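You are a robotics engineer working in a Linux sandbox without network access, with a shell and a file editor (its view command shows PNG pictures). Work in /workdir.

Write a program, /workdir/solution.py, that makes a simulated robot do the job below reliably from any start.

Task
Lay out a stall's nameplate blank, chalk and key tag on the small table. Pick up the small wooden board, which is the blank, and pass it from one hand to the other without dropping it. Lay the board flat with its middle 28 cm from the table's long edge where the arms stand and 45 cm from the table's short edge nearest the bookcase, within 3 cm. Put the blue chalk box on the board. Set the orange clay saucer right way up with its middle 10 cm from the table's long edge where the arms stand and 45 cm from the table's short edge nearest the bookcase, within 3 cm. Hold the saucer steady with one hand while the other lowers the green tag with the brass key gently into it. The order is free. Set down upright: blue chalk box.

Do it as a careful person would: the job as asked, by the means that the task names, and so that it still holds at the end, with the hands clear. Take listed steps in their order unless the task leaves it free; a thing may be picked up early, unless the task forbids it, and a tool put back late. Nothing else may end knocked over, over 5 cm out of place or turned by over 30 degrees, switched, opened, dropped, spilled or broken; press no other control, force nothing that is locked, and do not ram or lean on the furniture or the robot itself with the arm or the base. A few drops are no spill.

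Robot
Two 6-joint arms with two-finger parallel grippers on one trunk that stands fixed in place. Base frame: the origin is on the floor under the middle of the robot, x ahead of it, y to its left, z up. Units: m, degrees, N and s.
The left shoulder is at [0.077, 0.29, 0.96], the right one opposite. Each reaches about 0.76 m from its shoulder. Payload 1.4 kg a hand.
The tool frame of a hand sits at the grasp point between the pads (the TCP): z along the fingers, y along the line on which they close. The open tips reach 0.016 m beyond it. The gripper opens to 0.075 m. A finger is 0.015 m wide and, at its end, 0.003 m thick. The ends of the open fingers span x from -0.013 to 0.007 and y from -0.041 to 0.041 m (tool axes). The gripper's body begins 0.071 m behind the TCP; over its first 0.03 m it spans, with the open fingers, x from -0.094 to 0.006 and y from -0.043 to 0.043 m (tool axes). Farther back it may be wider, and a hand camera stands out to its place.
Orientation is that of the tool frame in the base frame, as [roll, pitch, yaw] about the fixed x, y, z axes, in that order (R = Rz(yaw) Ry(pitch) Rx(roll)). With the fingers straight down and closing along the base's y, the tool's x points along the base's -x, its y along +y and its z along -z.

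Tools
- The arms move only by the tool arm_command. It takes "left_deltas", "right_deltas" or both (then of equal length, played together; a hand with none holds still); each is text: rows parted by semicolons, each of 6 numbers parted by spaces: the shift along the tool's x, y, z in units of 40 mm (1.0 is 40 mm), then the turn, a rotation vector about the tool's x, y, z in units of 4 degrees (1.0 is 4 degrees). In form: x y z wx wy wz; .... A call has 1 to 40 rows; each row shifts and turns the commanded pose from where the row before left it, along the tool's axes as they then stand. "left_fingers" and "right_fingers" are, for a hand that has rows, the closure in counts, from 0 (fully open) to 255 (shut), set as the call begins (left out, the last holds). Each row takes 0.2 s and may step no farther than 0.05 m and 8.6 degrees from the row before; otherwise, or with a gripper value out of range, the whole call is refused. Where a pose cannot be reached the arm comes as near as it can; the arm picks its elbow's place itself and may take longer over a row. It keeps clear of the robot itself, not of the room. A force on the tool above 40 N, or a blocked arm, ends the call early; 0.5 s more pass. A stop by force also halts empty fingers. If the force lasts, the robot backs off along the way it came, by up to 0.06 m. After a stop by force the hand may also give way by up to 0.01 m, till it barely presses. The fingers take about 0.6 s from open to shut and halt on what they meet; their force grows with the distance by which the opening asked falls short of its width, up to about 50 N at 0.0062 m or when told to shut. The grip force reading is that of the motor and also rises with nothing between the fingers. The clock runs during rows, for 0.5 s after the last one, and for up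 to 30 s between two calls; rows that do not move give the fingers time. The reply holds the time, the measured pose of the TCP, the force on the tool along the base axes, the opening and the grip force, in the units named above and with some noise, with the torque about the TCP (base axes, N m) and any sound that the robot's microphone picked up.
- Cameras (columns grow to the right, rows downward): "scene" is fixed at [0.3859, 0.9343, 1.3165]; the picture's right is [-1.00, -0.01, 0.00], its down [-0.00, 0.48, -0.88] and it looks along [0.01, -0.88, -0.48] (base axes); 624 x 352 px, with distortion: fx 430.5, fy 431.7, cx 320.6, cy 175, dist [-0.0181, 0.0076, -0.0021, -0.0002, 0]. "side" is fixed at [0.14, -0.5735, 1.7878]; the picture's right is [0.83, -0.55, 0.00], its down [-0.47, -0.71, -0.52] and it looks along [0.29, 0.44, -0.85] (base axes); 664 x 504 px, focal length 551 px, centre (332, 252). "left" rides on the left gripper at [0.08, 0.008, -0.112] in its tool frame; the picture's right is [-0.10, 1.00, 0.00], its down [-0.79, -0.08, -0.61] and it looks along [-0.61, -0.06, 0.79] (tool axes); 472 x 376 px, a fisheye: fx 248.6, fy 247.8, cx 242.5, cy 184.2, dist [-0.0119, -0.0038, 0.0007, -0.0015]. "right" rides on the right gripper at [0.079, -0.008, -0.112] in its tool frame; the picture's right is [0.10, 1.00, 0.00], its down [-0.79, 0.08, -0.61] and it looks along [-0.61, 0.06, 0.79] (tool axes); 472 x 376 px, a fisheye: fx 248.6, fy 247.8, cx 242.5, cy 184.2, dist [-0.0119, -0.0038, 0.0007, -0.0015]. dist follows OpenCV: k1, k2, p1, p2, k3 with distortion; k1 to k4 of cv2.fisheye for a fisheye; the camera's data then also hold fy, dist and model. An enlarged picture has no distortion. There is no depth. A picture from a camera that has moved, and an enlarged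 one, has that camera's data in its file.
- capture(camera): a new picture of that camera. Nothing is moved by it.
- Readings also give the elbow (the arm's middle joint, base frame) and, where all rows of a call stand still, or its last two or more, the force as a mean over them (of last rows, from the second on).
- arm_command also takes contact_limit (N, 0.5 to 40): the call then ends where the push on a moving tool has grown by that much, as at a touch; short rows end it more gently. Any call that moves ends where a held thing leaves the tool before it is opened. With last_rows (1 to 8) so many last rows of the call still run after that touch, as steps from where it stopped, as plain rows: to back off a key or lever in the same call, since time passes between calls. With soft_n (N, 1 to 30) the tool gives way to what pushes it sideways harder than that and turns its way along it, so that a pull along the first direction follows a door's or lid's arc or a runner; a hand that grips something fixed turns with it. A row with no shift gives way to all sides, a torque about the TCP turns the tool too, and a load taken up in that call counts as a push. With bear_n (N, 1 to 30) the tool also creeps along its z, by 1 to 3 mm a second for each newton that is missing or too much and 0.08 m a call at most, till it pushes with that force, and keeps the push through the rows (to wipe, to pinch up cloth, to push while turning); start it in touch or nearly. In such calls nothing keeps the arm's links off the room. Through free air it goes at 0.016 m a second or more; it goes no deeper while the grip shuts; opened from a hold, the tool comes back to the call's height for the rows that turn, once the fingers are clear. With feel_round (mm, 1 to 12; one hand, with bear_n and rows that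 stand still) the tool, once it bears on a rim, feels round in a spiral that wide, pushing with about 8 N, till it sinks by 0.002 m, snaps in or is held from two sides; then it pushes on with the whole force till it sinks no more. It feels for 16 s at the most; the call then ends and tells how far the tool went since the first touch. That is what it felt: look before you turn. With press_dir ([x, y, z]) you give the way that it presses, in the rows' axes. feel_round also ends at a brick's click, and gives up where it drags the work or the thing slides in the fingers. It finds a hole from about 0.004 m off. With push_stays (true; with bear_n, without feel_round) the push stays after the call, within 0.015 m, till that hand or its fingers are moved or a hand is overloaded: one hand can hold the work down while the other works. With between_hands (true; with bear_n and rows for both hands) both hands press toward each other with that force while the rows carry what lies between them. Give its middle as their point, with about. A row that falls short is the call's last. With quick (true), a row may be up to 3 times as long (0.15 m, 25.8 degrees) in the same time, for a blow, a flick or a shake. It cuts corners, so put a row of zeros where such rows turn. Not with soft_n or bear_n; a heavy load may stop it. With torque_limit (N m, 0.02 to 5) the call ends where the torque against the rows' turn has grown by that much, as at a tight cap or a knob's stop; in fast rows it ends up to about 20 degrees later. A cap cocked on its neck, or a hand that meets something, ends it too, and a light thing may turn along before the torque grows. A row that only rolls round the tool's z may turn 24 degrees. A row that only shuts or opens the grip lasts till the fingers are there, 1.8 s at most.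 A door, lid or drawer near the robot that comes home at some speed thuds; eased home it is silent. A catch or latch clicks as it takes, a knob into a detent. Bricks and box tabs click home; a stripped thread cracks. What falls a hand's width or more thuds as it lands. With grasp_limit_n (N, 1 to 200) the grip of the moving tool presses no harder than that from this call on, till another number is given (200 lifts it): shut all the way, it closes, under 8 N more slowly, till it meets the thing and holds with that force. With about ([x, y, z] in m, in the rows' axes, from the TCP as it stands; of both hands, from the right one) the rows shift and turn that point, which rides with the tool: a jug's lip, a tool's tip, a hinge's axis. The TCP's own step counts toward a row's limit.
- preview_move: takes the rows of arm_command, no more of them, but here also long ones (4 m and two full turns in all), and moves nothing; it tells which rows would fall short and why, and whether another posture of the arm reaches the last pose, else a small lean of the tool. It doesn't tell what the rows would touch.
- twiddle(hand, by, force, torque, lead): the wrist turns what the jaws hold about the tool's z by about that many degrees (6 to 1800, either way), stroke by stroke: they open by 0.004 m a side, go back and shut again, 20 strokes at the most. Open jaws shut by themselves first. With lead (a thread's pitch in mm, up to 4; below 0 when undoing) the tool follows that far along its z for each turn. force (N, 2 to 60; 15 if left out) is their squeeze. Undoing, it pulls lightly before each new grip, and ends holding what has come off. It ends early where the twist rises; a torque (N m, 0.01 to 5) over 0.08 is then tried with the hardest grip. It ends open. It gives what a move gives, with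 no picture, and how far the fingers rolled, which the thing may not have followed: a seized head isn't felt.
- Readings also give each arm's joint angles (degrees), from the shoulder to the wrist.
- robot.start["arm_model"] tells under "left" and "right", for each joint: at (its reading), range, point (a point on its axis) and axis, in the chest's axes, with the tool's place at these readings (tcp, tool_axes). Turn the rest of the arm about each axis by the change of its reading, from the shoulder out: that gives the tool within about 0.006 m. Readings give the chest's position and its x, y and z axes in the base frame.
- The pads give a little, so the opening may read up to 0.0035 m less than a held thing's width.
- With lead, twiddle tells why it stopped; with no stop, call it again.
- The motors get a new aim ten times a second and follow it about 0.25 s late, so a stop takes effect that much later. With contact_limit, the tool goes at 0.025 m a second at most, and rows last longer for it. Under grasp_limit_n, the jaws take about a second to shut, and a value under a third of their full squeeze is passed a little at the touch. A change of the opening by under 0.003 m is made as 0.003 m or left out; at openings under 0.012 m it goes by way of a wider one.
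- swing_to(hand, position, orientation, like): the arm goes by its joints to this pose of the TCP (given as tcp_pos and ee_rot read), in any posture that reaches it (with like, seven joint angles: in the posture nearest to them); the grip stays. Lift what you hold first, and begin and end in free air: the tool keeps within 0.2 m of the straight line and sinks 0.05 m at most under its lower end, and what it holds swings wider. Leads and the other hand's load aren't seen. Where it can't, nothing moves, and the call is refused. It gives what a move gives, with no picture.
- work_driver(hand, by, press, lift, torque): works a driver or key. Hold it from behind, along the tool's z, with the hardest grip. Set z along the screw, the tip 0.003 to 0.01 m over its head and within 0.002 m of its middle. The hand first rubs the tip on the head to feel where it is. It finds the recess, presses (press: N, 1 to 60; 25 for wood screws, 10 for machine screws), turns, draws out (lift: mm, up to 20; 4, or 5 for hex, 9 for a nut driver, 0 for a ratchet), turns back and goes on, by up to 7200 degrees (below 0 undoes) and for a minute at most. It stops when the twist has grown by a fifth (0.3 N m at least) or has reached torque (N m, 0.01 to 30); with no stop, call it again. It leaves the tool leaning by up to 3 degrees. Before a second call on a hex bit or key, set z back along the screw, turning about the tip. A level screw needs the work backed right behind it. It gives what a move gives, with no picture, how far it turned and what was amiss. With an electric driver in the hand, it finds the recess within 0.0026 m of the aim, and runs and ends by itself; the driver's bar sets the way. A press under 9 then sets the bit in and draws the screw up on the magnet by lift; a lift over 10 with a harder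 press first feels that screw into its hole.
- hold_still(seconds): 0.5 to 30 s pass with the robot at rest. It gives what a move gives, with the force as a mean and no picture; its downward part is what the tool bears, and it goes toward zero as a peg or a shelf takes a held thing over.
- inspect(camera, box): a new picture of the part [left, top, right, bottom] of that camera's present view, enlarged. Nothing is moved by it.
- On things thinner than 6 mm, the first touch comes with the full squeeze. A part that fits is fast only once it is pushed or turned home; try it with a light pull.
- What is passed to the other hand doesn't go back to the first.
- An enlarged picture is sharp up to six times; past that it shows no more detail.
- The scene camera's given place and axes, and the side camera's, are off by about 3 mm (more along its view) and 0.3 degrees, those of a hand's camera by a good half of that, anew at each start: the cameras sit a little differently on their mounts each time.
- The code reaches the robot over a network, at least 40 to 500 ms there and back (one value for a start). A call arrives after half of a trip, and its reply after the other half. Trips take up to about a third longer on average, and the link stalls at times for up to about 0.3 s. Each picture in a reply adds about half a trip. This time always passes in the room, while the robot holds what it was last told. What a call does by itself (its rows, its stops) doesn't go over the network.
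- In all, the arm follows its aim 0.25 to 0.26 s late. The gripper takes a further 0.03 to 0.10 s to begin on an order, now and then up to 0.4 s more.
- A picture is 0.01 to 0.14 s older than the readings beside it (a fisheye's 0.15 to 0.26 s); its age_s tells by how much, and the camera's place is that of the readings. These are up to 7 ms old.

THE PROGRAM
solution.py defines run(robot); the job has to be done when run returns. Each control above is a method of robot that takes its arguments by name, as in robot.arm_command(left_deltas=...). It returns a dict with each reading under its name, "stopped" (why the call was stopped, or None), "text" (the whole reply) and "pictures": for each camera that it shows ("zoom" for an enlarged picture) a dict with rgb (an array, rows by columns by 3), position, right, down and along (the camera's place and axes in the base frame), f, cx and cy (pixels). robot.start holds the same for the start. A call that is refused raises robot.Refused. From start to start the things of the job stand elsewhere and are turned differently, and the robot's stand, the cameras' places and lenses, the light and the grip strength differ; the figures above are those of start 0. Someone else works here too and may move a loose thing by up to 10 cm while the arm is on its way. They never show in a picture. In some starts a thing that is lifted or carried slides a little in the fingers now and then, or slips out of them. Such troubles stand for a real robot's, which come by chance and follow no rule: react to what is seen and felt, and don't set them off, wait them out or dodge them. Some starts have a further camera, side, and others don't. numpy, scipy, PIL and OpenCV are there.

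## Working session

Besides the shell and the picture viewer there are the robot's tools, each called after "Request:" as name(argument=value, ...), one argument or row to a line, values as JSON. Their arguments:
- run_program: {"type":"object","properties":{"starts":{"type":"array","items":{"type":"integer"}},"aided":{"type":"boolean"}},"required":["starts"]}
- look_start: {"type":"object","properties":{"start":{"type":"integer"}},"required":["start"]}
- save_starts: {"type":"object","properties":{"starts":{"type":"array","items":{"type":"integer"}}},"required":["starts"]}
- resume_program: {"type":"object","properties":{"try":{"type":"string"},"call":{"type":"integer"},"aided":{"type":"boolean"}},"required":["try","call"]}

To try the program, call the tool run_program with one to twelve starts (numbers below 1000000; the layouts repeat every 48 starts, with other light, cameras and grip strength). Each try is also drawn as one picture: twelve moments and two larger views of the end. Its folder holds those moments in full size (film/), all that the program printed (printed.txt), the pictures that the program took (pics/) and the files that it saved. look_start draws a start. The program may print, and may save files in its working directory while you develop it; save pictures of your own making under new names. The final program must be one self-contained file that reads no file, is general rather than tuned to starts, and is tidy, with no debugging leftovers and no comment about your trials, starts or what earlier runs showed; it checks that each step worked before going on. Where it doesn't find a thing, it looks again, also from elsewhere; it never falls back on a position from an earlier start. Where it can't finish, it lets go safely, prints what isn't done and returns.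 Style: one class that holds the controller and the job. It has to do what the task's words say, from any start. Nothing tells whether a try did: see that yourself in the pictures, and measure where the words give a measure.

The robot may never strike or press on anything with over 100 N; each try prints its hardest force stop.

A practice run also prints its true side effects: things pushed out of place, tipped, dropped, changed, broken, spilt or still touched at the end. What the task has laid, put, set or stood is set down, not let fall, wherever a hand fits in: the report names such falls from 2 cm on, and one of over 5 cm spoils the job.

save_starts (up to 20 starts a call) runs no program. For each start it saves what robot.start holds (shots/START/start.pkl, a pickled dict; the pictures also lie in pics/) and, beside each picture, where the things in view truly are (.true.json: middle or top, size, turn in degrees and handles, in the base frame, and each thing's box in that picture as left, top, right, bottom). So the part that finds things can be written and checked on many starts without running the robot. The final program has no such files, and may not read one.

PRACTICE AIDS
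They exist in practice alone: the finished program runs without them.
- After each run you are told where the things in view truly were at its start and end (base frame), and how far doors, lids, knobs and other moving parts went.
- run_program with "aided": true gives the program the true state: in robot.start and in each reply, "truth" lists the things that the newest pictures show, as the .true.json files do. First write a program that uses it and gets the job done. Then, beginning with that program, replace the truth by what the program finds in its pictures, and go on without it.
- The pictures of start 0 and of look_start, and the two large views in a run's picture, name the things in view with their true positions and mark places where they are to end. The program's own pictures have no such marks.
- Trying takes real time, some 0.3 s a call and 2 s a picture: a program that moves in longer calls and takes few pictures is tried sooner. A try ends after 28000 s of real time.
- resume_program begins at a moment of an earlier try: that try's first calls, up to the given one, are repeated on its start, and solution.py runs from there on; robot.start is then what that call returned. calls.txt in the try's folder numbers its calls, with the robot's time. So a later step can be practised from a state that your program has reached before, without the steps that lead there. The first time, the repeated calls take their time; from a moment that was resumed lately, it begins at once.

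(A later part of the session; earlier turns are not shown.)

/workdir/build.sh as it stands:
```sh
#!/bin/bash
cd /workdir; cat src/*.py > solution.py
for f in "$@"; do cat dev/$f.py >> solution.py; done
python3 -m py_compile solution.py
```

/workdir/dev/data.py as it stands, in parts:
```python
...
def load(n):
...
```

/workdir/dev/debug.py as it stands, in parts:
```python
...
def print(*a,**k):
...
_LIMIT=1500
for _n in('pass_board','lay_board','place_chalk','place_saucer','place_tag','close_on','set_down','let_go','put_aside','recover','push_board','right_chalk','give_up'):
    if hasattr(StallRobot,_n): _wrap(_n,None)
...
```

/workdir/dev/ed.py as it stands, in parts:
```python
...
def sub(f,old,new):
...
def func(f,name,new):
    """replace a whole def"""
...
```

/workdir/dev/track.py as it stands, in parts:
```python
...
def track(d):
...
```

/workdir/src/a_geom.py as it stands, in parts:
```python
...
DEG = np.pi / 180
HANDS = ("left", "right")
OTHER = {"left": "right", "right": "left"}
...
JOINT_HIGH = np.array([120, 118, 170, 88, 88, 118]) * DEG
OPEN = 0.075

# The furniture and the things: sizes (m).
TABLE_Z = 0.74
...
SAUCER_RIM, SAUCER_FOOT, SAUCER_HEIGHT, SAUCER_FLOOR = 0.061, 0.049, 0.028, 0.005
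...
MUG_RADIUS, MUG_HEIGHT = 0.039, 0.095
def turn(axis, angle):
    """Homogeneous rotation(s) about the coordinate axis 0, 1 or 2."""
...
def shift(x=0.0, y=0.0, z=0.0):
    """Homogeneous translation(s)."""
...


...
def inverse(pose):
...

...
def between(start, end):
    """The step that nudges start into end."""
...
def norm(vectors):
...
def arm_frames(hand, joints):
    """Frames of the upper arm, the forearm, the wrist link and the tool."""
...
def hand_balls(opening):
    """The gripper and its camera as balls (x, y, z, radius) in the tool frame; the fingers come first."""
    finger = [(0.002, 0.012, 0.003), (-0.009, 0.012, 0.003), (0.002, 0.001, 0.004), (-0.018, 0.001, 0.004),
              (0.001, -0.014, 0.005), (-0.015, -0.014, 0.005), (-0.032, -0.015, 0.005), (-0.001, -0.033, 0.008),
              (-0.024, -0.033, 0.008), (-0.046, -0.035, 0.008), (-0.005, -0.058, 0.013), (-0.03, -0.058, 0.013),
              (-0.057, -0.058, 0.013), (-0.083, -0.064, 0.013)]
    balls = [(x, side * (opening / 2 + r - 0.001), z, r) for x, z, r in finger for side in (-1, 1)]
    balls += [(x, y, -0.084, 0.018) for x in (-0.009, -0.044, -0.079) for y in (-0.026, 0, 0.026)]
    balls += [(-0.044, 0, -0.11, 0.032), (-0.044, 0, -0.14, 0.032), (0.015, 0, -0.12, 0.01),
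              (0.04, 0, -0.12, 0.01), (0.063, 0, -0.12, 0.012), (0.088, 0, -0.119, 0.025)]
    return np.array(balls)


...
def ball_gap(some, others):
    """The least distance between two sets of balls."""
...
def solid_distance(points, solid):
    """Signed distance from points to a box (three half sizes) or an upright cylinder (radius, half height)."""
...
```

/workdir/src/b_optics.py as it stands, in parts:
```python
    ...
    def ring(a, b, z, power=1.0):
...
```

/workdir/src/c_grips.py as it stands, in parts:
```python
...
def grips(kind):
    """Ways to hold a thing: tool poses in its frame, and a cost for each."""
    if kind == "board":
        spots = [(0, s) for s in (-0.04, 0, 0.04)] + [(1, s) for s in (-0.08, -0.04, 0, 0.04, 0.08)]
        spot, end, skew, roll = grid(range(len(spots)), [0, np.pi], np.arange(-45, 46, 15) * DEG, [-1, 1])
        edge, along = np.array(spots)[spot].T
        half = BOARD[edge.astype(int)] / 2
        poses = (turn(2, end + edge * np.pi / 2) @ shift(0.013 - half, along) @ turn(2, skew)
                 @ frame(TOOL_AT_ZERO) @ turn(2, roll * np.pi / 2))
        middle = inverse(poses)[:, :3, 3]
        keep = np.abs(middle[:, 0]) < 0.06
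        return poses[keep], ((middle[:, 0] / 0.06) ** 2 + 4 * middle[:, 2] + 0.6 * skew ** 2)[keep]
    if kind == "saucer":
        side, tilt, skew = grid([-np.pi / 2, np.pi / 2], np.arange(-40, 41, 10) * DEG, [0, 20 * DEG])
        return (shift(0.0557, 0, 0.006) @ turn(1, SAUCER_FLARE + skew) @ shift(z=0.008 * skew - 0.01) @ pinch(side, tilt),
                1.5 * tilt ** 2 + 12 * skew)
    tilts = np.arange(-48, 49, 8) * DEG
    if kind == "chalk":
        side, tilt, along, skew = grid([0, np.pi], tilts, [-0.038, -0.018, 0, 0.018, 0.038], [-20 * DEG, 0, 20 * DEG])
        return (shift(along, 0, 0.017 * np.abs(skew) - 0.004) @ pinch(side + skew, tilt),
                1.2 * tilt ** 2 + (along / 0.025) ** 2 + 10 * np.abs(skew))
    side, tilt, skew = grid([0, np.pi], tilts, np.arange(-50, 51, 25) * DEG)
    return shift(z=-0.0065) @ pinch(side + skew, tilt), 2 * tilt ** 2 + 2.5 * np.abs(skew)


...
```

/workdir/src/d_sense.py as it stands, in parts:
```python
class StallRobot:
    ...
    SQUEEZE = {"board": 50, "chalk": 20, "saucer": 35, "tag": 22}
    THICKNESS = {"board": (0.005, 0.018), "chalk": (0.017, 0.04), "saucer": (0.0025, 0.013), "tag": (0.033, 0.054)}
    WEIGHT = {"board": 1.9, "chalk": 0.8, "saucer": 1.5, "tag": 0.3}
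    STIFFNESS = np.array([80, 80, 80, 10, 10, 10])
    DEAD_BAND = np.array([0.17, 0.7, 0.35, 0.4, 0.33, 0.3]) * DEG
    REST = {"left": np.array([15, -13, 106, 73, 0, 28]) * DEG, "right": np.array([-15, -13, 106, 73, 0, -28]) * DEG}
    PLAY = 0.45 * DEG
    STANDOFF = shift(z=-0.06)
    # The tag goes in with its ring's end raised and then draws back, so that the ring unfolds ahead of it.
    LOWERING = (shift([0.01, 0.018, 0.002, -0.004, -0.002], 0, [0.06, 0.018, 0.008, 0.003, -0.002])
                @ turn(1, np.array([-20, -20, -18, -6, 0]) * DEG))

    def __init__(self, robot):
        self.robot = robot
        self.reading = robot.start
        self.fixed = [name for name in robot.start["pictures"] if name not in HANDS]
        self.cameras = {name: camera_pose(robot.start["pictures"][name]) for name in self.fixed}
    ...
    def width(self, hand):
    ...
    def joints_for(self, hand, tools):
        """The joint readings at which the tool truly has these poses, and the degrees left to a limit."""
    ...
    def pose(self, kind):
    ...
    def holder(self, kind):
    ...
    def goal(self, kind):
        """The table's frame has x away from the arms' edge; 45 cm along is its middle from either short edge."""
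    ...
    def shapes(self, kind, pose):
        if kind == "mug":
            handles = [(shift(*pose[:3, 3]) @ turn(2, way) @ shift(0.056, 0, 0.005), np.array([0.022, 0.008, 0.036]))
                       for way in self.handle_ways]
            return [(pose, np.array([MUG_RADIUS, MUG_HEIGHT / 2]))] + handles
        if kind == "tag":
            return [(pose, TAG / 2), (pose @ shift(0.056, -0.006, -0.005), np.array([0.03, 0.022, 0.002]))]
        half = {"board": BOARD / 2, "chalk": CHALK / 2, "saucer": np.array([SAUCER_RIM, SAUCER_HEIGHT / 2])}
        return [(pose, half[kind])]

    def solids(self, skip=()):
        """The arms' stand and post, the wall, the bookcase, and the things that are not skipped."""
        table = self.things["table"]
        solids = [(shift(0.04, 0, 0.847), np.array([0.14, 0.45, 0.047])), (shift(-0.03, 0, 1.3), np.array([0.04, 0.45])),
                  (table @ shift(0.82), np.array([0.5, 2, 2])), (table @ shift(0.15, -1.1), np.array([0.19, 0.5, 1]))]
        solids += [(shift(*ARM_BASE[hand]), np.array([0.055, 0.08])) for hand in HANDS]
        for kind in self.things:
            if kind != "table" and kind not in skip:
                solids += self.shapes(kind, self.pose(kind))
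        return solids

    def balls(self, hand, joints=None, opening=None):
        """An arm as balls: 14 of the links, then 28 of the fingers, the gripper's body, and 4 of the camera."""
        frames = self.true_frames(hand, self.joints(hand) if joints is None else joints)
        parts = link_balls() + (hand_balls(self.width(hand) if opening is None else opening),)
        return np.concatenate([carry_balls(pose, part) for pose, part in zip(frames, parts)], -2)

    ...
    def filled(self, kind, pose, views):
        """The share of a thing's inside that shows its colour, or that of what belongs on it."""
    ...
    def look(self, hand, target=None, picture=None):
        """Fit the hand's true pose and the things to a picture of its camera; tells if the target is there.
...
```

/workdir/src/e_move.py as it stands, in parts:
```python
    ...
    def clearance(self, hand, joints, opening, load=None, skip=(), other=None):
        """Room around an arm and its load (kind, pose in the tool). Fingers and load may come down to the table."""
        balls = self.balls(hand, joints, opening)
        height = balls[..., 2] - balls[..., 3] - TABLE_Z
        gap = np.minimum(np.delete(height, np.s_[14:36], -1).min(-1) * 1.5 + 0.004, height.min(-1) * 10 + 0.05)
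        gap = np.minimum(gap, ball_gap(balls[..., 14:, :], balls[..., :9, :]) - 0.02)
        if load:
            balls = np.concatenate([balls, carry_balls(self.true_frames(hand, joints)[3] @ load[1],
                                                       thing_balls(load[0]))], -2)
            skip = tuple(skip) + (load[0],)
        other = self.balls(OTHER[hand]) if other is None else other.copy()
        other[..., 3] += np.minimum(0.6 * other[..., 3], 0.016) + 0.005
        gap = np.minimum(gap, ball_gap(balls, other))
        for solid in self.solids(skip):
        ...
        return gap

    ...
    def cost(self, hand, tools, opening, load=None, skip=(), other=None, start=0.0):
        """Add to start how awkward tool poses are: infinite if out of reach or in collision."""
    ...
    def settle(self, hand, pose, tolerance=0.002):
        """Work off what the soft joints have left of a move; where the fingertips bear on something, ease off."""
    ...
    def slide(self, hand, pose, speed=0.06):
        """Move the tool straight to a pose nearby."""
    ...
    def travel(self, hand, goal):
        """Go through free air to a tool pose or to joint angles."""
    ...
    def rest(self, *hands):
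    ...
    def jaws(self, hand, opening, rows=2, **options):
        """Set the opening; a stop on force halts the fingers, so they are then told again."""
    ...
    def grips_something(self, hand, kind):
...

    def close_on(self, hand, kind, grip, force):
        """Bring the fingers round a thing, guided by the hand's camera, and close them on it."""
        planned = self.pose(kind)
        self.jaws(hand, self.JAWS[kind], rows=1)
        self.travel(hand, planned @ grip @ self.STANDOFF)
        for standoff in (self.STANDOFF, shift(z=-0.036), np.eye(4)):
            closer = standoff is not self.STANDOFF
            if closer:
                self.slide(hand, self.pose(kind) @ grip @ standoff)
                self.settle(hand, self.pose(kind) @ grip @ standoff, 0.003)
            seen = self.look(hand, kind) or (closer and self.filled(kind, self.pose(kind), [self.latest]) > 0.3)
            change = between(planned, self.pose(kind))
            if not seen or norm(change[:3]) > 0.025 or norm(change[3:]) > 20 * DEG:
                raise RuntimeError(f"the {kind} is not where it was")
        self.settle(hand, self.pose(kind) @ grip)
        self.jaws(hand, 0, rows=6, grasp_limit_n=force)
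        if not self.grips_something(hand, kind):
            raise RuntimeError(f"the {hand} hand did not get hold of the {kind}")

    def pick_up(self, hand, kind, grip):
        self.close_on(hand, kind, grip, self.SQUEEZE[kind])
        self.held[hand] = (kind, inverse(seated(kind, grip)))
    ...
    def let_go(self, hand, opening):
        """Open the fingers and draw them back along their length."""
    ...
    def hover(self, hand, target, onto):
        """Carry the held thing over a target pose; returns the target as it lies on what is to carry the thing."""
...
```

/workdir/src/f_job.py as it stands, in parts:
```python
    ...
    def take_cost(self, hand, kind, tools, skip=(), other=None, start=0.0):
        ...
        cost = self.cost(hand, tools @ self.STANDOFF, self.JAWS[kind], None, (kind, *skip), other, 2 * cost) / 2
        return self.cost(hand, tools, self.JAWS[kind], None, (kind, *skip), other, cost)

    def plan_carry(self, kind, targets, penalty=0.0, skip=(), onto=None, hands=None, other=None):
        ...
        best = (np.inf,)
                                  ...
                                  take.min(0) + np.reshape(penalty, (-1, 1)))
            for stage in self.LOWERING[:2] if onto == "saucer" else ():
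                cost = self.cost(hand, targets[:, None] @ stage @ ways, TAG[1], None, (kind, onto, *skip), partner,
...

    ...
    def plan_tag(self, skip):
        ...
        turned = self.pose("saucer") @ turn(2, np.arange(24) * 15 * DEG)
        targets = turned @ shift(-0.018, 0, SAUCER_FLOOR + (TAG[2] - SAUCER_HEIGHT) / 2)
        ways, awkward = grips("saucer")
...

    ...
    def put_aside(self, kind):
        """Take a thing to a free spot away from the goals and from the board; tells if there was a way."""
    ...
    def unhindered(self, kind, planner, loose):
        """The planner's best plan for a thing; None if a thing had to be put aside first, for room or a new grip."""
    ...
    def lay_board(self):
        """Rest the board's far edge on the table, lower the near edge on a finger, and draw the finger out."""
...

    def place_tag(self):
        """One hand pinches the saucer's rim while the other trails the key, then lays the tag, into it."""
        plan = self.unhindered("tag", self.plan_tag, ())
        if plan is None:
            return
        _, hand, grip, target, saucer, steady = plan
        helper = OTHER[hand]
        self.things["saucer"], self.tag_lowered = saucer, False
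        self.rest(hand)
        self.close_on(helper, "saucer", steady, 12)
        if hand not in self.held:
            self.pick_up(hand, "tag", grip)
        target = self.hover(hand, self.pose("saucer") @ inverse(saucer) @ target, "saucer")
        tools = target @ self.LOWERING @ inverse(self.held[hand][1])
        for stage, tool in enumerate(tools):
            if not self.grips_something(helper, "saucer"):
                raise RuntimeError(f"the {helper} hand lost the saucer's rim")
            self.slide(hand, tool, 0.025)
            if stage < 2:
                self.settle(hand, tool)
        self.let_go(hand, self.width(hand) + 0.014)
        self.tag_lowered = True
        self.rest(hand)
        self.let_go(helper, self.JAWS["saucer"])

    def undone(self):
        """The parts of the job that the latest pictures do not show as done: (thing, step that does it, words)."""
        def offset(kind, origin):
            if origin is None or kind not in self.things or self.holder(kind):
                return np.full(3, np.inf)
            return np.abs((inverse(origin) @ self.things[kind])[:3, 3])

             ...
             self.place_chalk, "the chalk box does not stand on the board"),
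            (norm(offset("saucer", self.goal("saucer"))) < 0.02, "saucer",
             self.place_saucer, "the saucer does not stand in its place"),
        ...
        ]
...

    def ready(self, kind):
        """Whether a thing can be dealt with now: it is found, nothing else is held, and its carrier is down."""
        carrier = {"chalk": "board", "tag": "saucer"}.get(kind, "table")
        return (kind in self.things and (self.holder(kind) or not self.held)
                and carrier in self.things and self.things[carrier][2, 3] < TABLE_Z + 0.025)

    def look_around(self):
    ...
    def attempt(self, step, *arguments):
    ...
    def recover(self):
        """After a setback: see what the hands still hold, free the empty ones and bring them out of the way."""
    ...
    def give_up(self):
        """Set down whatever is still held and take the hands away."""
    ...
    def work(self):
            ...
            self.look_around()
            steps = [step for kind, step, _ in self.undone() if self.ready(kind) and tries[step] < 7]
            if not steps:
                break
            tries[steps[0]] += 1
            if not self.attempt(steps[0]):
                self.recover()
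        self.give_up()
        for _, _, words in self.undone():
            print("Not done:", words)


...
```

View /workdir/dev/m.png

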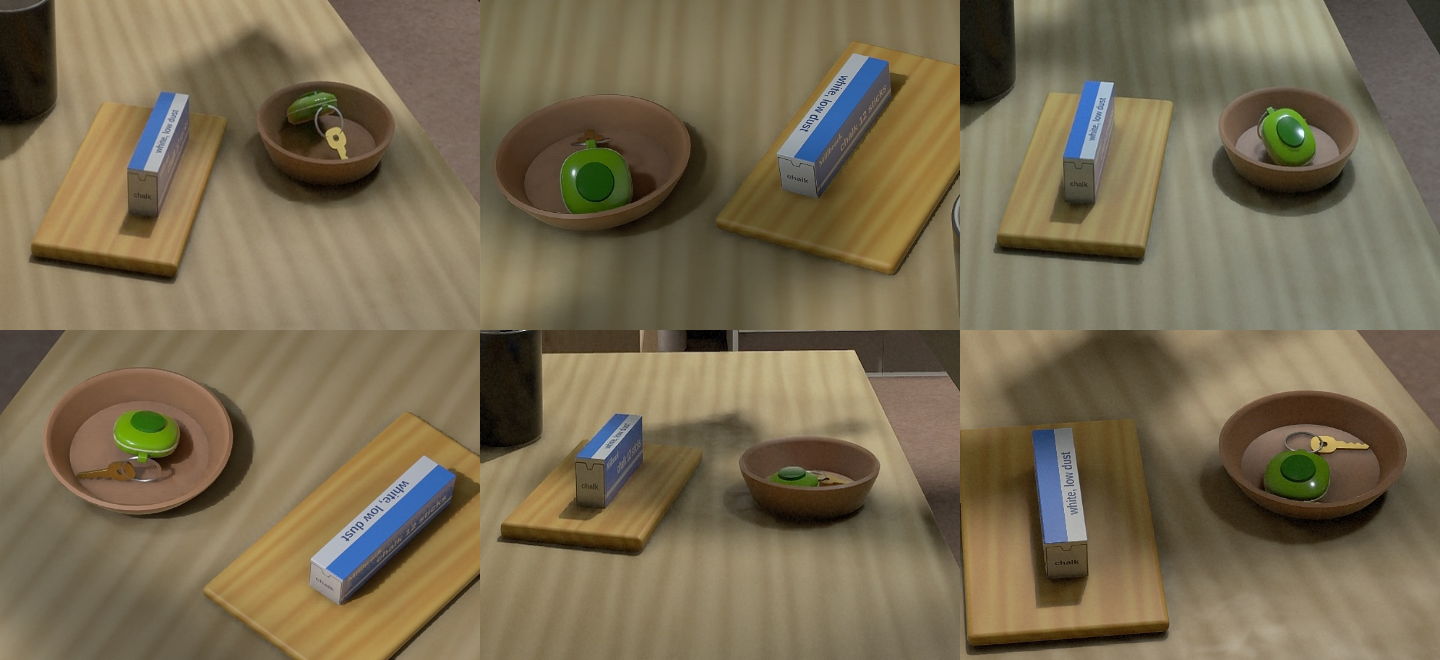

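```bash
cd /workdir/dev; cat > /tmp/e4.py <<'E'
import sys,re; sys.path.insert(0,'/workdir/dev')
from ed import *
s=open('/workdir/src/d_sense.py').read(); i=s.index('    # The tag goes in'); j=s.index('\n\n',i)
open('/workdir/src/d_sense.py','w').write(s[:i]+'''    # The tag goes in with its ring's end raised, sweeps aside to fold the key and draws back to unfold the ring.
    LOWERING = (shift([0.006, 0.01, 0.013, 0, -0.005, -0.002], [-0.036, -0.008, 0.006, 0.002, 0, 0],
                      [0.046, 0.029, 0.016, 0.007, 0.002, -0.002])
                @ turn(1, np.array([-20, -20, -20, -18, -6, 0]) * DEG))'''+s[j:])
sub('f_job','shift(-0.018, 0, SAUCER_FLOOR','shift(-0.014, 0.01, SAUCER_FLOOR')
sub('f_job','self.LOWERING[:2] if onto','self.LOWERING[:3:2] if onto')
sub('c_grips','np.arange(-50, 51, 25) * DEG)','[-20 * DEG, 0, 20 * DEG])')
sub('c_grips','2 * tilt ** 2 + 2.5 * np.abs(skew)','2 * tilt ** 2 + 4 * np.abs(skew)')
sub('a_geom','''(-0.057, -0.058, 0.013), (-0.083, -0.064, 0.013)]''','''(-0.057, -0.058, 0.013), (-0.083, -0.064, 0.013)]
    finger += [(x, -0.045, 0.011) for x in (0, -0.018, -0.042)] + [(x, -0.066, 0.014) for x in (-0.017, -0.044, -0.07)]''')
sub('a_geom','OPEN = 0.075\n','OPEN = 0.075\nSTAND = np.array([0.04, 0, 0.847]), np.array([0.126, 0.45, 0.033])\n')
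sub('d_sense','(shift(0.04, 0, 0.847), np.array([0.14, 0.45, 0.047]))','(shift(*STAND[0]), STAND[1])')
sub('d_sense','then 28 of the fingers','then the fingers from their tips')
sub('d_sense','np.array([MUG_RADIUS, MUG_HEIGHT / 2]))] + handles','np.array([MUG_RADIUS, MUG_HEIGHT / 2]) + 0.004)] + handles')
sub('e_move','''        if load:
            balls = np.concatenate''','''        links = balls[..., 5:14, :]
        gap = np.minimum(gap, (solid_distance(links[..., :3], self.solids()[0]) - links[..., 3]).min(-1) - 0.015)
        if load:
            balls = np.concatenate''')
sub('f_job','''        return self.cost(hand, tools, self.JAWS[kind], None, (kind, *skip), other, cost)
''','''        cost = self.cost(hand, tools, self.JAWS[kind], None, (kind, *skip), other, cost)
        return self.cost(hand, tools @ shift(z=-0.028), self.JAWS[kind], None, (kind, *skip), other, 9 * cost) / 9
''')
func('e_move','close_on','''
    def close_on(self, hand, kind, grip, force):
        """Bring the fingers round a thing, guided by the hand's camera, and close them on it."""
        planned = self.pose(kind)
        self.jaws(hand, self.JAWS[kind], rows=1)
        self.travel(hand, planned @ grip @ self.STANDOFF)
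        for standoff in (self.STANDOFF, shift(z=-0.036), np.eye(4)):
            if standoff is not self.STANDOFF:
                self.slide(hand, self.pose(kind) @ grip @ standoff)
                self.settle(hand, self.pose(kind) @ grip @ standoff, 0.003)
            seen = self.look(hand, kind) or self.filled(kind, self.pose(kind), [self.latest]) > 0.85
            change = between(planned, self.pose(kind))
            if not seen or norm(change[:3]) > 0.02 or norm(change[3:]) > (35 if kind == "tag" else 15) * DEG:
                raise RuntimeError(f"the {kind} is not where it was")
        self.settle(hand, self.pose(kind) @ grip)
        if norm(between(self.tool(hand), self.pose(kind) @ grip)[:3]) > 0.012:
            raise RuntimeError(f"the {hand} hand did not get to the {kind}")
        self.jaws(hand, 0, rows=6, grasp_limit_n=force)
        if not self.grips_something(hand, kind):
            raise RuntimeError(f"the {hand} hand did not get hold of the {kind}")
''')
func('f_job','place_tag','''
    def place_tag(self):
        """One hand takes the tag; the other pinches the saucer's rim while key, ring and tag are laid into it."""
        self.tag_lowered = False
        plan = self.unhindered("tag", self.plan_tag, ())
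        if plan and not self.holder("tag"):
            self.pick_up(plan[1], "tag", plan[2])
            plan = self.unhindered("tag", self.plan_tag, ())
        if plan is None:
            return
        _, hand, _, target, saucer, steady = plan
        helper = OTHER[hand]
        self.things["saucer"] = saucer
        arriving = self.balls(helper, self.joints_for(helper, saucer @ steady @ shift(z=[0, -0.06]))[0]).reshape(-1, 4)
        if ball_gap(self.balls(hand), arriving) < 0.08:
            self.travel(hand, shift(*0.5 * between(self.tool(hand), arm_frames(hand, self.REST[hand])[3])[:3])
                        @ self.tool(hand))
        self.close_on(helper, "saucer", steady, 12)
        target = self.hover(hand, self.pose("saucer") @ inverse(saucer) @ target, "saucer")
        tools = target @ self.LOWERING @ inverse(self.held[hand][1])
        self.slide(hand, tools[0])
        self.settle(hand, tools[0])
        for tool in tools[1:]:
            if not self.grips_something(helper, "saucer"):
                raise RuntimeError(f"the {helper} hand lost the saucer's rim")
            self.slide(hand, tool, 0.025)
        self.let_go(hand, self.width(hand) + 0.011)
        self.tag_lowered = True
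        self.rest(hand)
        self.let_go(helper, self.JAWS["saucer"])
''')
sub('f_job','''(norm(offset("saucer", self.goal("saucer"))) < 0.02, "saucer",''','''(norm(offset("saucer", self.goal("saucer"))) < (0.024 if self.tag_lowered else 0.016), "saucer",''')
func('f_job','ready','''
    def ready(self, kind):
        """Whether a thing can be dealt with now: it is found, and what is to carry it lies on the table."""
        carrier = {"chalk": "board", "tag": "saucer"}.get(kind, "table")
        return kind in self.things and carrier in self.things and self.things[carrier][2, 3] < TABLE_Z + 0.025
''')
func('f_job','give_up','''
    def empty_hands(self):
        """Set down whatever is held."""
        for kind, _ in list(self.held.values()):
            if kind == "board":
                self.lay_board()
            elif not self.put_aside(kind):
                raise RuntimeError(f"found no room to put the {kind} down")
''')
sub('f_job','''            steps = [step for kind, step, _ in self.undone() if self.ready(kind) and tries[step] < 7]
            if not steps:
                break
            tries[steps[0]] += 1
            if not self.attempt(steps[0]):
                self.recover()
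        self.give_up()
''','''            steps = [(kind, step) for kind, step, _ in self.undone() if self.ready(kind) and tries[step] < 7]
            if not steps:
                break
            kind, step = steps[0]
            tries[step] += 1
            if not self.attempt(step if self.holder(kind) or not self.held else self.empty_hands):
                self.recover()
        for _ in range(3):
            if not self.attempt(self.empty_hands):
                self.recover()
        self.attempt(self.rest, *HANDS)
''')
E
python3 /tmp/e4.py; cd ..; sed -i "s/,'give_up'//" dev/debug.py; ./build.sh debug; cd dev; export OMP_NUM_THREADS=1 OPENBLAS_NUM_THREADS=1; (python3 mock.py "range(0,24)" q > /tmp/m0.txt & python3 mock.py "range(24,48)" q > /tmp/m1.txt; wait); cat /tmp/m0.txt /tmp/m1.txt | grep "PARK\|\[\| [4-9]\.\|cpu [3-9][0-9]" | cut -c1-260
python3 - <<'E'
from track import *
for n in (22,25,29):
    d=f'/workdir/runs/011_start{n}'; S,L=pickle.load(open(d+'/log.pkl','rb')); sw=[i+1 for i,x in enumerate(L) if x[0]=='swing_to']; R=track(d)
    print(n,sw,[round(L[i-1][2]['time']-L[i-2][2].get('time',0),1) for i in sw],[np.median([norm(r['miss'][:3]) for r in R if (r['n']>sw[0])==a]).round(4) for a in(0,1)])
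E
grep -h -A2 "look .* \(chalk\|tag\) False" ../runs/01[01]_*/log.txt | cut -c1-200
```

```text
4 calls 139 247s cpu 19 3.06l 2.44l 1.22r 0.02r 0.25l 4.58l 1.29l 
15 calls 139 252s cpu 14 4.40l 2.33l 0.95r 0.21l 0.00l 2.29l 1.02l 
19 calls 136 249s cpu 10 4.81l 2.86l 1.40r 2.44r 0.01l 0.84l 0.49l 
21 calls 131 241s cpu 12 4.59l 3.71l 2.32r 0.21r 0.00l 0.84l 0.49l 
22 calls 133 243s cpu 10 5.29l 3.58l 1.41r 1.81r 0.00l 1.60l 1.25l 
26 calls 136 247s cpu 17 4.41l 2.24l 0.42r 0.09l 0.00l 4.22l 1.77l 
27 calls 137 243s cpu 12 4.40l 2.61l 1.20r 0.60r 0.00l 4.16l 1.35l 
32 calls 137 248s cpu 19 4.99l 4.34l 3.10r 0.09l 0.27l 1.30l 0.49l 
33 calls 137 251s cpu 14 1.36l 1.00l 0.16r 0.38r 0.20l 4.47l 0.63l 
36 calls 134 243s cpu 12 5.08l 3.29l 2.40r 0.21l 0.00l 2.16l 1.69l 
38 calls 133 247s cpu 15 4.19l 2.40l 1.07r 0.09l 0.00l 0.80l 0.45l 
41 calls 162 305s cpu 12 1.35l 0.99l 0.14r 0.38r 0.51l infs PARK-tag 1.77l 0.20l 
43 calls 134 257s cpu 12 3.71l 1.89l 0.27r 6.89r 6.89r 0.00l 1.86l 1.51l 
22 [69, 70, 108] [80.3, 0.9, 0.8] [np.float64(0.0057), np.float64(0.0048)]
25 [69, 70] [97.7, 0.8] [np.float64(0.0055), np.float64(0.0052)]
29 [71, 72] [92.5, 0.7] [np.float64(0.0066), np.float64(0.0053)]
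   #136 look left tag False err [ 0.2  4.9  0.4 -0.2  0.8 -0.7] w 67.8 [440 116 747] yaw -71 tilt 0 TRUE [0.457, 0.169, 0.748] yaw 78.0 tilt 0 
Setback: the tag is not where it was
[#136 202s] recover
--
   #74 look right chalk False err [-1.7 -0.5 -0.8  1.3  0.7  1.1] w 47.7 [ 367 -251  758] yaw 71 tilt 0 TRUE [0.434, -0.249, 0.758] yaw -114.0 tilt 0 
Setback: the chalk is not where it was
[#74 97s] recover
```

Request:
run_program(
  starts=[484,515,516,517,518,519,520,521,522,523,524,525],
  aided=true,
)

```text
start 484: the program ran to its end; ended at 224 s after 159 calls; force stops 0; side effects: none; picture: runs/012_start484/film.png
truly, at the start (base frame, m): small wooden board middle [0.613, -0.21, 0.84], turned -180.0 degrees; side table top top [0.52, -0.05, 0.74], turned 90.0 degrees; blue chalk box middle [0.434, -0.301, 0.758], turned -167.0 degrees; clay saucer middle [0.584, 0.16, 0.754], turned 96.0 degrees; green key fob middle [0.405, 0.052, 0.748], turned -179.0 degrees; brass key middle [0.458, 0.068, 0.742], turned to 1.1 degrees (shut -125.0, open 45.0)
truly, at the end (base frame, m): small wooden board middle [0.484, -0.054, 0.745], turned 177.0 degrees; side table top top [0.52, -0.05, 0.74], turned 90.0 degrees; blue chalk box middle [0.485, -0.054, 0.769], turned 178.0 degrees; clay saucer middle [0.317, -0.055, 0.754], turned 59.0 degrees; green key fob middle [0.327, -0.038, 0.753], turned 106.0 degrees; brass key middle [0.32, -0.086, 0.747], turned to -117.8 degrees (shut -125.0, open 45.0); key ring middle [0.337, -0.075, 0.748], turned to 2.0 degrees (shut -100.0, open 100.0); mug middle [0.613, -0.228, 0.787], turned -90.0 degrees
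truly, parts that move: brass key turns from -125 (shut) to 45 (open) degrees: 1.1 at the start, -117.8 to 2.6 on the way, -117.8 at the end; key ring turns from -100 (shut) to 100 (open) degrees: 1.9 at the start, -100 to 2 on the way, 2 at the end
real time 531 cpu 32

start 515: the program ran to its end; ended at 338 s after 213 calls; force stops 0; side effects: none; picture: runs/012_start515/film.png
truly, at the start (base frame, m): small wooden board middle [0.588, -0.16, 0.84], turned -180.0 degrees; side table top top [0.62, 0.0, 0.74], turned 90.0 degrees; blue chalk box middle [0.354, -0.178, 0.758], turned 110.0 degrees; clay saucer middle [0.561, 0.228, 0.754], turned -2.0 degrees; green key fob middle [0.431, 0.207, 0.748], turned -11.0 degrees; brass key middle [0.376, 0.203, 0.742], turned to 1.1 degrees (shut -125.0, open 45.0); key ring middle [0.393, 0.214, 0.743], turned to 1.9 degrees (shut -100.0, open 100.0)
truly, at the end (base frame, m): small wooden board middle [0.589, -0.005, 0.745], turned -178.0 degrees; side table top top [0.62, 0.0, 0.74], turned 90.0 degrees; blue chalk box middle [0.589, -0.006, 0.769], turned 167.0 degrees; clay saucer middle [0.418, -0.01, 0.754], turned -39.0 degrees; green key fob middle [0.416, 0.001, 0.763], turned -124.0 degrees; mug middle [0.588, -0.178, 0.787], turned -90.0 degrees
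truly, parts that move: brass key turns from -125 (shut) to 45 (open) degrees: 1.1 at the start, -123.1 to 21.5 on the way, -121.4 at the end; key ring turns from -100 (shut) to 100 (open) degrees: 1.9 at the start, -100 to 15 on the way, -100 at the end
real time 765 cpu 49

start 516: the program ran to its end; ended at 274 s after 172 calls; force stops 0; side effects: none; picture: runs/012_start516/film.png
truly, at the start (base frame, m): small wooden board middle [0.5, -0.116, 0.84], turned -180.0 degrees; side table top top [0.57, 0.0, 0.74], turned 90.0 degrees; blue chalk box middle [0.361, -0.145, 0.758], turned 73.0 degrees; clay saucer middle [0.555, 0.182, 0.754], turned -102.0 degrees; green key fob middle [0.326, 0.168, 0.748], turned -23.0 degrees; key ring middle [0.291, 0.183, 0.743], turned to 1.9 degrees (shut -100.0, open 100.0); brass key middle [0.271, 0.176, 0.742], turned to 1.1 degrees (shut -125.0, open 45.0); mug middle [0.5, -0.134, 0.787], turned -90.0 degrees
truly, at the end (base frame, m): small wooden board middle [0.538, -0.002, 0.745], turned 166.0 degrees; side table top top [0.57, 0.0, 0.74], turned 90.0 degrees; blue chalk box middle [0.544, 0.02, 0.769], turned -14.0 degrees; clay saucer middle [0.365, -0.008, 0.754], turned -171.0 degrees; green key fob middle [0.38, -0.006, 0.754], turned 62.0 degrees; mug middle [0.5, -0.134, 0.787], turned -90.0 degrees; key ring middle [0.362, -0.04, 0.748], turned to 1.5 degrees (shut -100.0, open 100.0)
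truly, parts that move: key ring turns from -100 (shut) to 100 (open) degrees: 1.9 at the start, -100 to 1.9 on the way, 1.5 at the end; brass key turns from -125 (shut) to 45 (open) degrees: 1.1 at the start, -125 to 2.2 on the way, -124.9 at the end
Setback: the chalk is not where it was
real time 626 cpu 30

start 517: the program ran to its end; ended at 233 s after 171 calls; force stops 0; side effects: none; picture: runs/012_start517/film.png
truly, at the start (base frame, m): small wooden board middle [0.48, -0.21, 0.84], turned -180.0 degrees; side table top top [0.52, -0.05, 0.74], turned 90.0 degrees; blue chalk box middle [0.277, -0.318, 0.758], turned 73.0 degrees; clay saucer middle [0.586, 0.19, 0.754], turned 74.0 degrees; green key fob middle [0.301, 0.182, 0.748], turned -7.0 degrees; key ring middle [0.263, 0.187, 0.743], turned to 1.9 degrees (shut -100.0, open 100.0); brass key middle [0.246, 0.175, 0.742], turned to 1.1 degrees (shut -125.0, open 45.0); mug middle [0.48, -0.228, 0.787], turned -90.0 degrees
truly, at the end (base frame, m): small wooden board middle [0.489, -0.05, 0.745], turned -180.0 degrees; side table top top [0.52, -0.05, 0.74], turned 90.0 degrees; blue chalk box middle [0.486, -0.048, 0.769], turned 0.0 degrees; clay saucer middle [0.32, -0.051, 0.754], turned -38.0 degrees; green key fob middle [0.336, -0.052, 0.753], turned 49.0 degrees; mug middle [0.48, -0.228, 0.787], turned -90.0 degrees; key ring middle [0.311, -0.081, 0.748], turned to 2.0 degrees (shut -100.0, open 100.0); brass key middle [0.294, -0.07, 0.747], turned to -125.0 degrees (shut -125.0, open 45.0)
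truly, parts that move: key ring turns from -100 (shut) to 100 (open) degrees: 1.9 at the start, -99.4 to 13.9 on the way, 2 at the end; brass key turns from -125 (shut) to 45 (open) degrees: 1.1 at the start, -125 to 1.4 on the way, -125 at the end
Setback: the saucer is not where it was
real time 587 cpu 25

start 518: the program ran to its end; ended at 304 s after 171 calls; force stops 0; side effects: none; picture: runs/012_start518/film.png
truly, at the start (base frame, m): small wooden board middle [0.478, -0.16, 0.84], turned -180.0 degrees; side table top top [0.52, 0.0, 0.74], turned 90.0 degrees; blue chalk box middle [0.284, -0.157, 0.758], turned 88.0 degrees; clay saucer middle [0.445, 0.197, 0.754], turned 174.0 degrees; green key fob middle [0.292, 0.135, 0.748], turned -167.0 degrees; key ring middle [0.329, 0.144, 0.743], turned to 1.9 degrees (shut -100.0, open 100.0); brass key middle [0.341, 0.161, 0.742], turned to 1.1 degrees (shut -125.0, open 45.0); mug middle [0.478, -0.178, 0.787], turned -90.0 degrees
truly, at the end (base frame, m): small wooden board middle [0.492, 0.0, 0.745], turned 179.0 degrees; side table top top [0.52, 0.0, 0.74], turned 90.0 degrees; blue chalk box middle [0.492, -0.002, 0.769], turned 179.0 degrees; clay saucer middle [0.309, -0.005, 0.754], turned 95.0 degrees; green key fob middle [0.294, -0.013, 0.753], turned -117.0 degrees; mug middle [0.478, -0.178, 0.787], turned -90.0 degrees
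truly, parts that move: key ring turns from -100 (shut) to 100 (open) degrees: 1.9 at the start, -100 to 2 on the way, 2 at the end; brass key turns from -125 (shut) to 45 (open) degrees: 1.1 at the start, -124.7 to 2.1 on the way, -124.7 at the end
Setback: the saucer is not where it was
real time 680 cpu 36

start 519: the program ran to its end; ended at 279 s after 160 calls; force stops 0; side effects: none; picture: runs/012_start519/film.png
truly, at the start (base frame, m): small wooden board middle [0.653, -0.16, 0.84], turned -180.0 degrees; side table top top [0.57, 0.0, 0.74], turned 90.0 degrees; blue chalk box middle [0.355, -0.174, 0.758], turned -47.0 degrees; clay saucer middle [0.641, 0.147, 0.754], turned -93.0 degrees; green key fob middle [0.432, 0.191, 0.748], turned -69.0 degrees; brass key middle [0.4, 0.236, 0.742], turned to 1.1 degrees (shut -125.0, open 45.0); key ring middle [0.419, 0.226, 0.743], turned to 1.9 degrees (shut -100.0, open 100.0)
truly, at the end (base frame, m): small wooden board middle [0.537, -0.013, 0.745], turned 62.0 degrees; side table top top [0.57, 0.0, 0.74], turned 90.0 degrees; blue chalk box middle [0.543, -0.004, 0.769], turned 47.0 degrees; clay saucer middle [0.358, -0.002, 0.754], turned -163.0 degrees; green key fob middle [0.373, -0.002, 0.753], turned 47.0 degrees
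truly, parts that move: brass key turns from -125 (shut) to 45 (open) degrees: 1.1 at the start, -125 to 1.3 on the way, -125 at the end; key ring turns from -100 (shut) to 100 (open) degrees: 1.9 at the start, -99.6 to 2 on the way, 2 at the end
real time 623 cpu 33

start 520: the program ran to its end; ended at 297 s after 170 calls; force stops 0; side effects: none; picture: runs/012_start520/film.png
truly, at the start (base frame, m): small wooden board middle [0.62, -0.21, 0.84], turned -180.0 degrees; side table top top [0.57, -0.05, 0.74], turned 90.0 degrees; blue chalk box middle [0.381, -0.293, 0.758], turned 124.0 degrees; clay saucer middle [0.724, -0.002, 0.754], turned -88.0 degrees; green key fob middle [0.442, 0.185, 0.748], turned -89.0 degrees; key ring middle [0.441, 0.223, 0.743], turned to 1.9 degrees (shut -100.0, open 100.0); brass key middle [0.427, 0.238, 0.742], turned to 1.1 degrees (shut -125.0, open 45.0)
truly, at the end (base frame, m): small wooden board middle [0.537, -0.051, 0.745], turned 60.0 degrees; side table top top [0.57, -0.05, 0.74], turned 90.0 degrees; blue chalk box middle [0.525, -0.059, 0.769], turned -136.0 degrees; clay saucer middle [0.366, -0.051, 0.754], turned -159.0 degrees; green key fob middle [0.384, -0.049, 0.753], turned 60.0 degrees; key ring middle [0.365, -0.083, 0.748], turned to 2.0 degrees (shut -100.0, open 100.0); brass key middle [0.346, -0.075, 0.747], turned to -123.1 degrees (shut -125.0, open 45.0)
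truly, parts that move: key ring turns from -100 (shut) to 100 (open) degrees: 1.9 at the start, -100 to 2 on the way, 2 at the end; brass key turns from -125 (shut) to 45 (open) degrees: 1.1 at the start, -123.1 to 1.1 on the way, -123.1 at the end
Setback: the saucer is not where it was
real time 668 cpu 35

start 521: the program ran to its end; ended at 204 s after 150 calls; force stops 0; side effects: none; picture: runs/012_start521/film.png
truly, at the start (base frame, m): small wooden board middle [0.693, -0.16, 0.84], turned -180.0 degrees; side table top top [0.57, 0.0, 0.74], turned 90.0 degrees; blue chalk box middle [0.572, -0.249, 0.758], turned 38.0 degrees; clay saucer middle [0.74, 0.198, 0.754], turned -94.0 degrees; green key fob middle [0.624, 0.2, 0.748], turned 75.0 degrees
truly, at the end (base frame, m): small wooden board middle [0.538, 0.014, 0.745], turned 76.0 degrees; side table top top [0.57, 0.0, 0.74], turned 90.0 degrees; blue chalk box middle [0.539, 0.013, 0.769], turned 61.0 degrees; clay saucer middle [0.361, 0.007, 0.754], turned 140.0 degrees; green key fob middle [0.624, 0.2, 0.748], turned 75.0 degrees
truly, parts that move: brass key turns from -125 (shut) to 45 (open) degrees: 1.1 at the start, 1.1 to 1.1 on the way, 1.1 at the end; key ring turns from -100 (shut) to 100 (open) degrees: 1.9 at the start, 1.9 to 1.9 on the way, 1.9 at the end
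Setback: found no way to move the tag
Setback: found no way to move the tag
Setback: found no way to move the tag
Setback: found no way to move the tag
Setback: found no way to move the tag
Setback: found no way to move the tag
Setback: found no way to move the tag
Not done: the tag is not lowered into the saucer
real time 519 cpu 42

start 522: the program ran to its end; ended at 323 s after 174 calls; force stops 0; side effects: none; picture: runs/012_start522/film.png
truly, at the start (base frame, m): small wooden board middle [0.597, -0.16, 0.84], turned -180.0 degrees; side table top top [0.62, 0.0, 0.74], turned 90.0 degrees; blue chalk box middle [0.367, -0.027, 0.758], turned -111.0 degrees; clay saucer middle [0.621, 0.227, 0.754], turned -11.0 degrees; green key fob middle [0.492, 0.287, 0.748], turned -148.0 degrees; key ring middle [0.525, 0.308, 0.743], turned to 1.9 degrees (shut -100.0, open 100.0); brass key middle [0.53, 0.327, 0.742], turned to 1.1 degrees (shut -125.0, open 45.0)
truly, at the end (base frame, m): small wooden board middle [0.583, -0.008, 0.745], turned -178.0 degrees; side table top top [0.62, 0.0, 0.74], turned 90.0 degrees; blue chalk box middle [0.581, -0.007, 0.769], turned -13.0 degrees; clay saucer middle [0.415, -0.008, 0.754], turned -47.0 degrees; green key fob middle [0.428, 0.006, 0.753], turned 97.0 degrees
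truly, parts that move: key ring turns from -100 (shut) to 100 (open) degrees: 1.9 at the start, -100 to 2 on the way, 2 at the end; brass key turns from -125 (shut) to 45 (open) degrees: 1.1 at the start, -118.7 to 8.6 on the way, -118.7 at the end
Setback: the chalk is not where it was
real time 688 cpu 30

start 523: the program ran to its end; ended at 295 s after 174 calls; force stops 0; side effects: none; picture: runs/012_start523/film.png
truly, at the start (base frame, m): small wooden board middle [0.391, -0.16, 0.84], turned -180.0 degrees; side table top top [0.52, 0.0, 0.74], turned 90.0 degrees; blue chalk box middle [0.282, -0.208, 0.758], turned 171.0 degrees; clay saucer middle [0.457, 0.188, 0.754], turned -175.0 degrees; green key fob middle [0.305, 0.239, 0.748], turned -71.0 degrees; key ring middle [0.292, 0.275, 0.743], turned to 1.9 degrees (shut -100.0, open 100.0); brass key middle [0.274, 0.285, 0.742], turned to 1.1 degrees (shut -125.0, open 45.0); mug middle [0.391, -0.178, 0.787], turned -90.0 degrees
truly, at the end (base frame, m): small wooden board middle [0.494, -0.001, 0.745], turned 90.0 degrees; side table top top [0.52, 0.0, 0.74], turned 90.0 degrees; blue chalk box middle [0.495, 0.001, 0.769], turned 105.0 degrees; clay saucer middle [0.318, -0.009, 0.754], turned 160.0 degrees; green key fob middle [0.333, -0.011, 0.753], turned 46.0 degrees; mug middle [0.391, -0.178, 0.787], turned -90.0 degrees; key ring middle [0.307, -0.039, 0.748], turned to 2.0 degrees (shut -100.0, open 100.0); brass key middle [0.29, -0.026, 0.747], turned to -125.0 degrees (shut -125.0, open 45.0)
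truly, parts that move: key ring turns from -100 (shut) to 100 (open) degrees: 1.9 at the start, -99.7 to 12.7 on the way, 2 at the end; brass key turns from -125 (shut) to 45 (open) degrees: 1.1 at the start, -125 to 1.2 on the way, -125 at the end
Setback: the chalk is not where it was
real time 645 cpu 23

start 524: the program ran to its end; ended at 261 s after 174 calls; force stops 0; side effects: none; picture: runs/012_start524/film.png
truly, at the start (base frame, m): small wooden board middle [0.6, -0.16, 0.84], turned -180.0 degrees; side table top top [0.62, 0.0, 0.74], turned 90.0 degrees; blue chalk box middle [0.472, -0.182, 0.758], turned -116.0 degrees; clay saucer middle [0.656, 0.264, 0.754], turned 78.0 degrees; green key fob middle [0.436, 0.134, 0.748], turned -8.0 degrees; brass key middle [0.381, 0.128, 0.742], turned to 1.1 degrees (shut -125.0, open 45.0); key ring middle [0.398, 0.14, 0.743], turned to 1.9 degrees (shut -100.0, open 100.0)
truly, at the end (base frame, m): small wooden board middle [0.586, -0.006, 0.745], turned 178.0 degrees; side table top top [0.62, 0.0, 0.74], turned 90.0 degrees; blue chalk box middle [0.587, -0.005, 0.769], turned 179.0 degrees; clay saucer middle [0.409, -0.005, 0.754], turned 64.0 degrees; green key fob middle [0.423, -0.02, 0.753], turned 7.0 degrees
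truly, parts that move: brass key turns from -125 (shut) to 45 (open) degrees: 1.1 at the start, -125 to 45 on the way, -124.5 at the end; key ring turns from -100 (shut) to 100 (open) degrees: 1.9 at the start, -100 to 95.5 on the way, 2 at the end
real time 607 cpu 32

start 525: the program ran to its end; ended at 280 s after 204 calls; force stops 0; side effects: spare mug was pushed out of place; picture: runs/012_start525/film.png
truly, at the start (base frame, m): small wooden board middle [0.562, -0.16, 0.84], turned -180.0 degrees; side table top top [0.57, 0.0, 0.74], turned 90.0 degrees; blue chalk box middle [0.351, -0.156, 0.758], turned -126.0 degrees; clay saucer middle [0.5, 0.26, 0.754], turned -90.0 degrees; green key fob middle [0.35, 0.142, 0.748], turned 78.0 degrees; key ring middle [0.342, 0.105, 0.743], turned to 1.9 degrees (shut -100.0, open 100.0); brass key middle [0.352, 0.087, 0.742], turned to 1.1 degrees (shut -125.0, open 45.0); mug middle [0.562, -0.178, 0.787], turned -90.0 degrees
truly, at the end (base frame, m): small wooden board middle [0.539, -0.008, 0.745], turned 179.0 degrees; side table top top [0.57, 0.0, 0.74], turned 90.0 degrees; blue chalk box middle [0.538, -0.007, 0.769], turned -166.0 degrees; clay saucer middle [0.358, -0.004, 0.754], turned -69.0 degrees; green key fob middle [0.375, 0.001, 0.753], turned 58.0 degrees
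truly, parts that move: key ring turns from -100 (shut) to 100 (open) degrees: 1.9 at the start, -99.3 to 2 on the way, 2 at the end; brass key turns from -125 (shut) to 45 (open) degrees: 1.1 at the start, -125 to 2.1 on the way, -125 at the end
Setback: the right hand did not get to the board
real time 664 cpu 34
```

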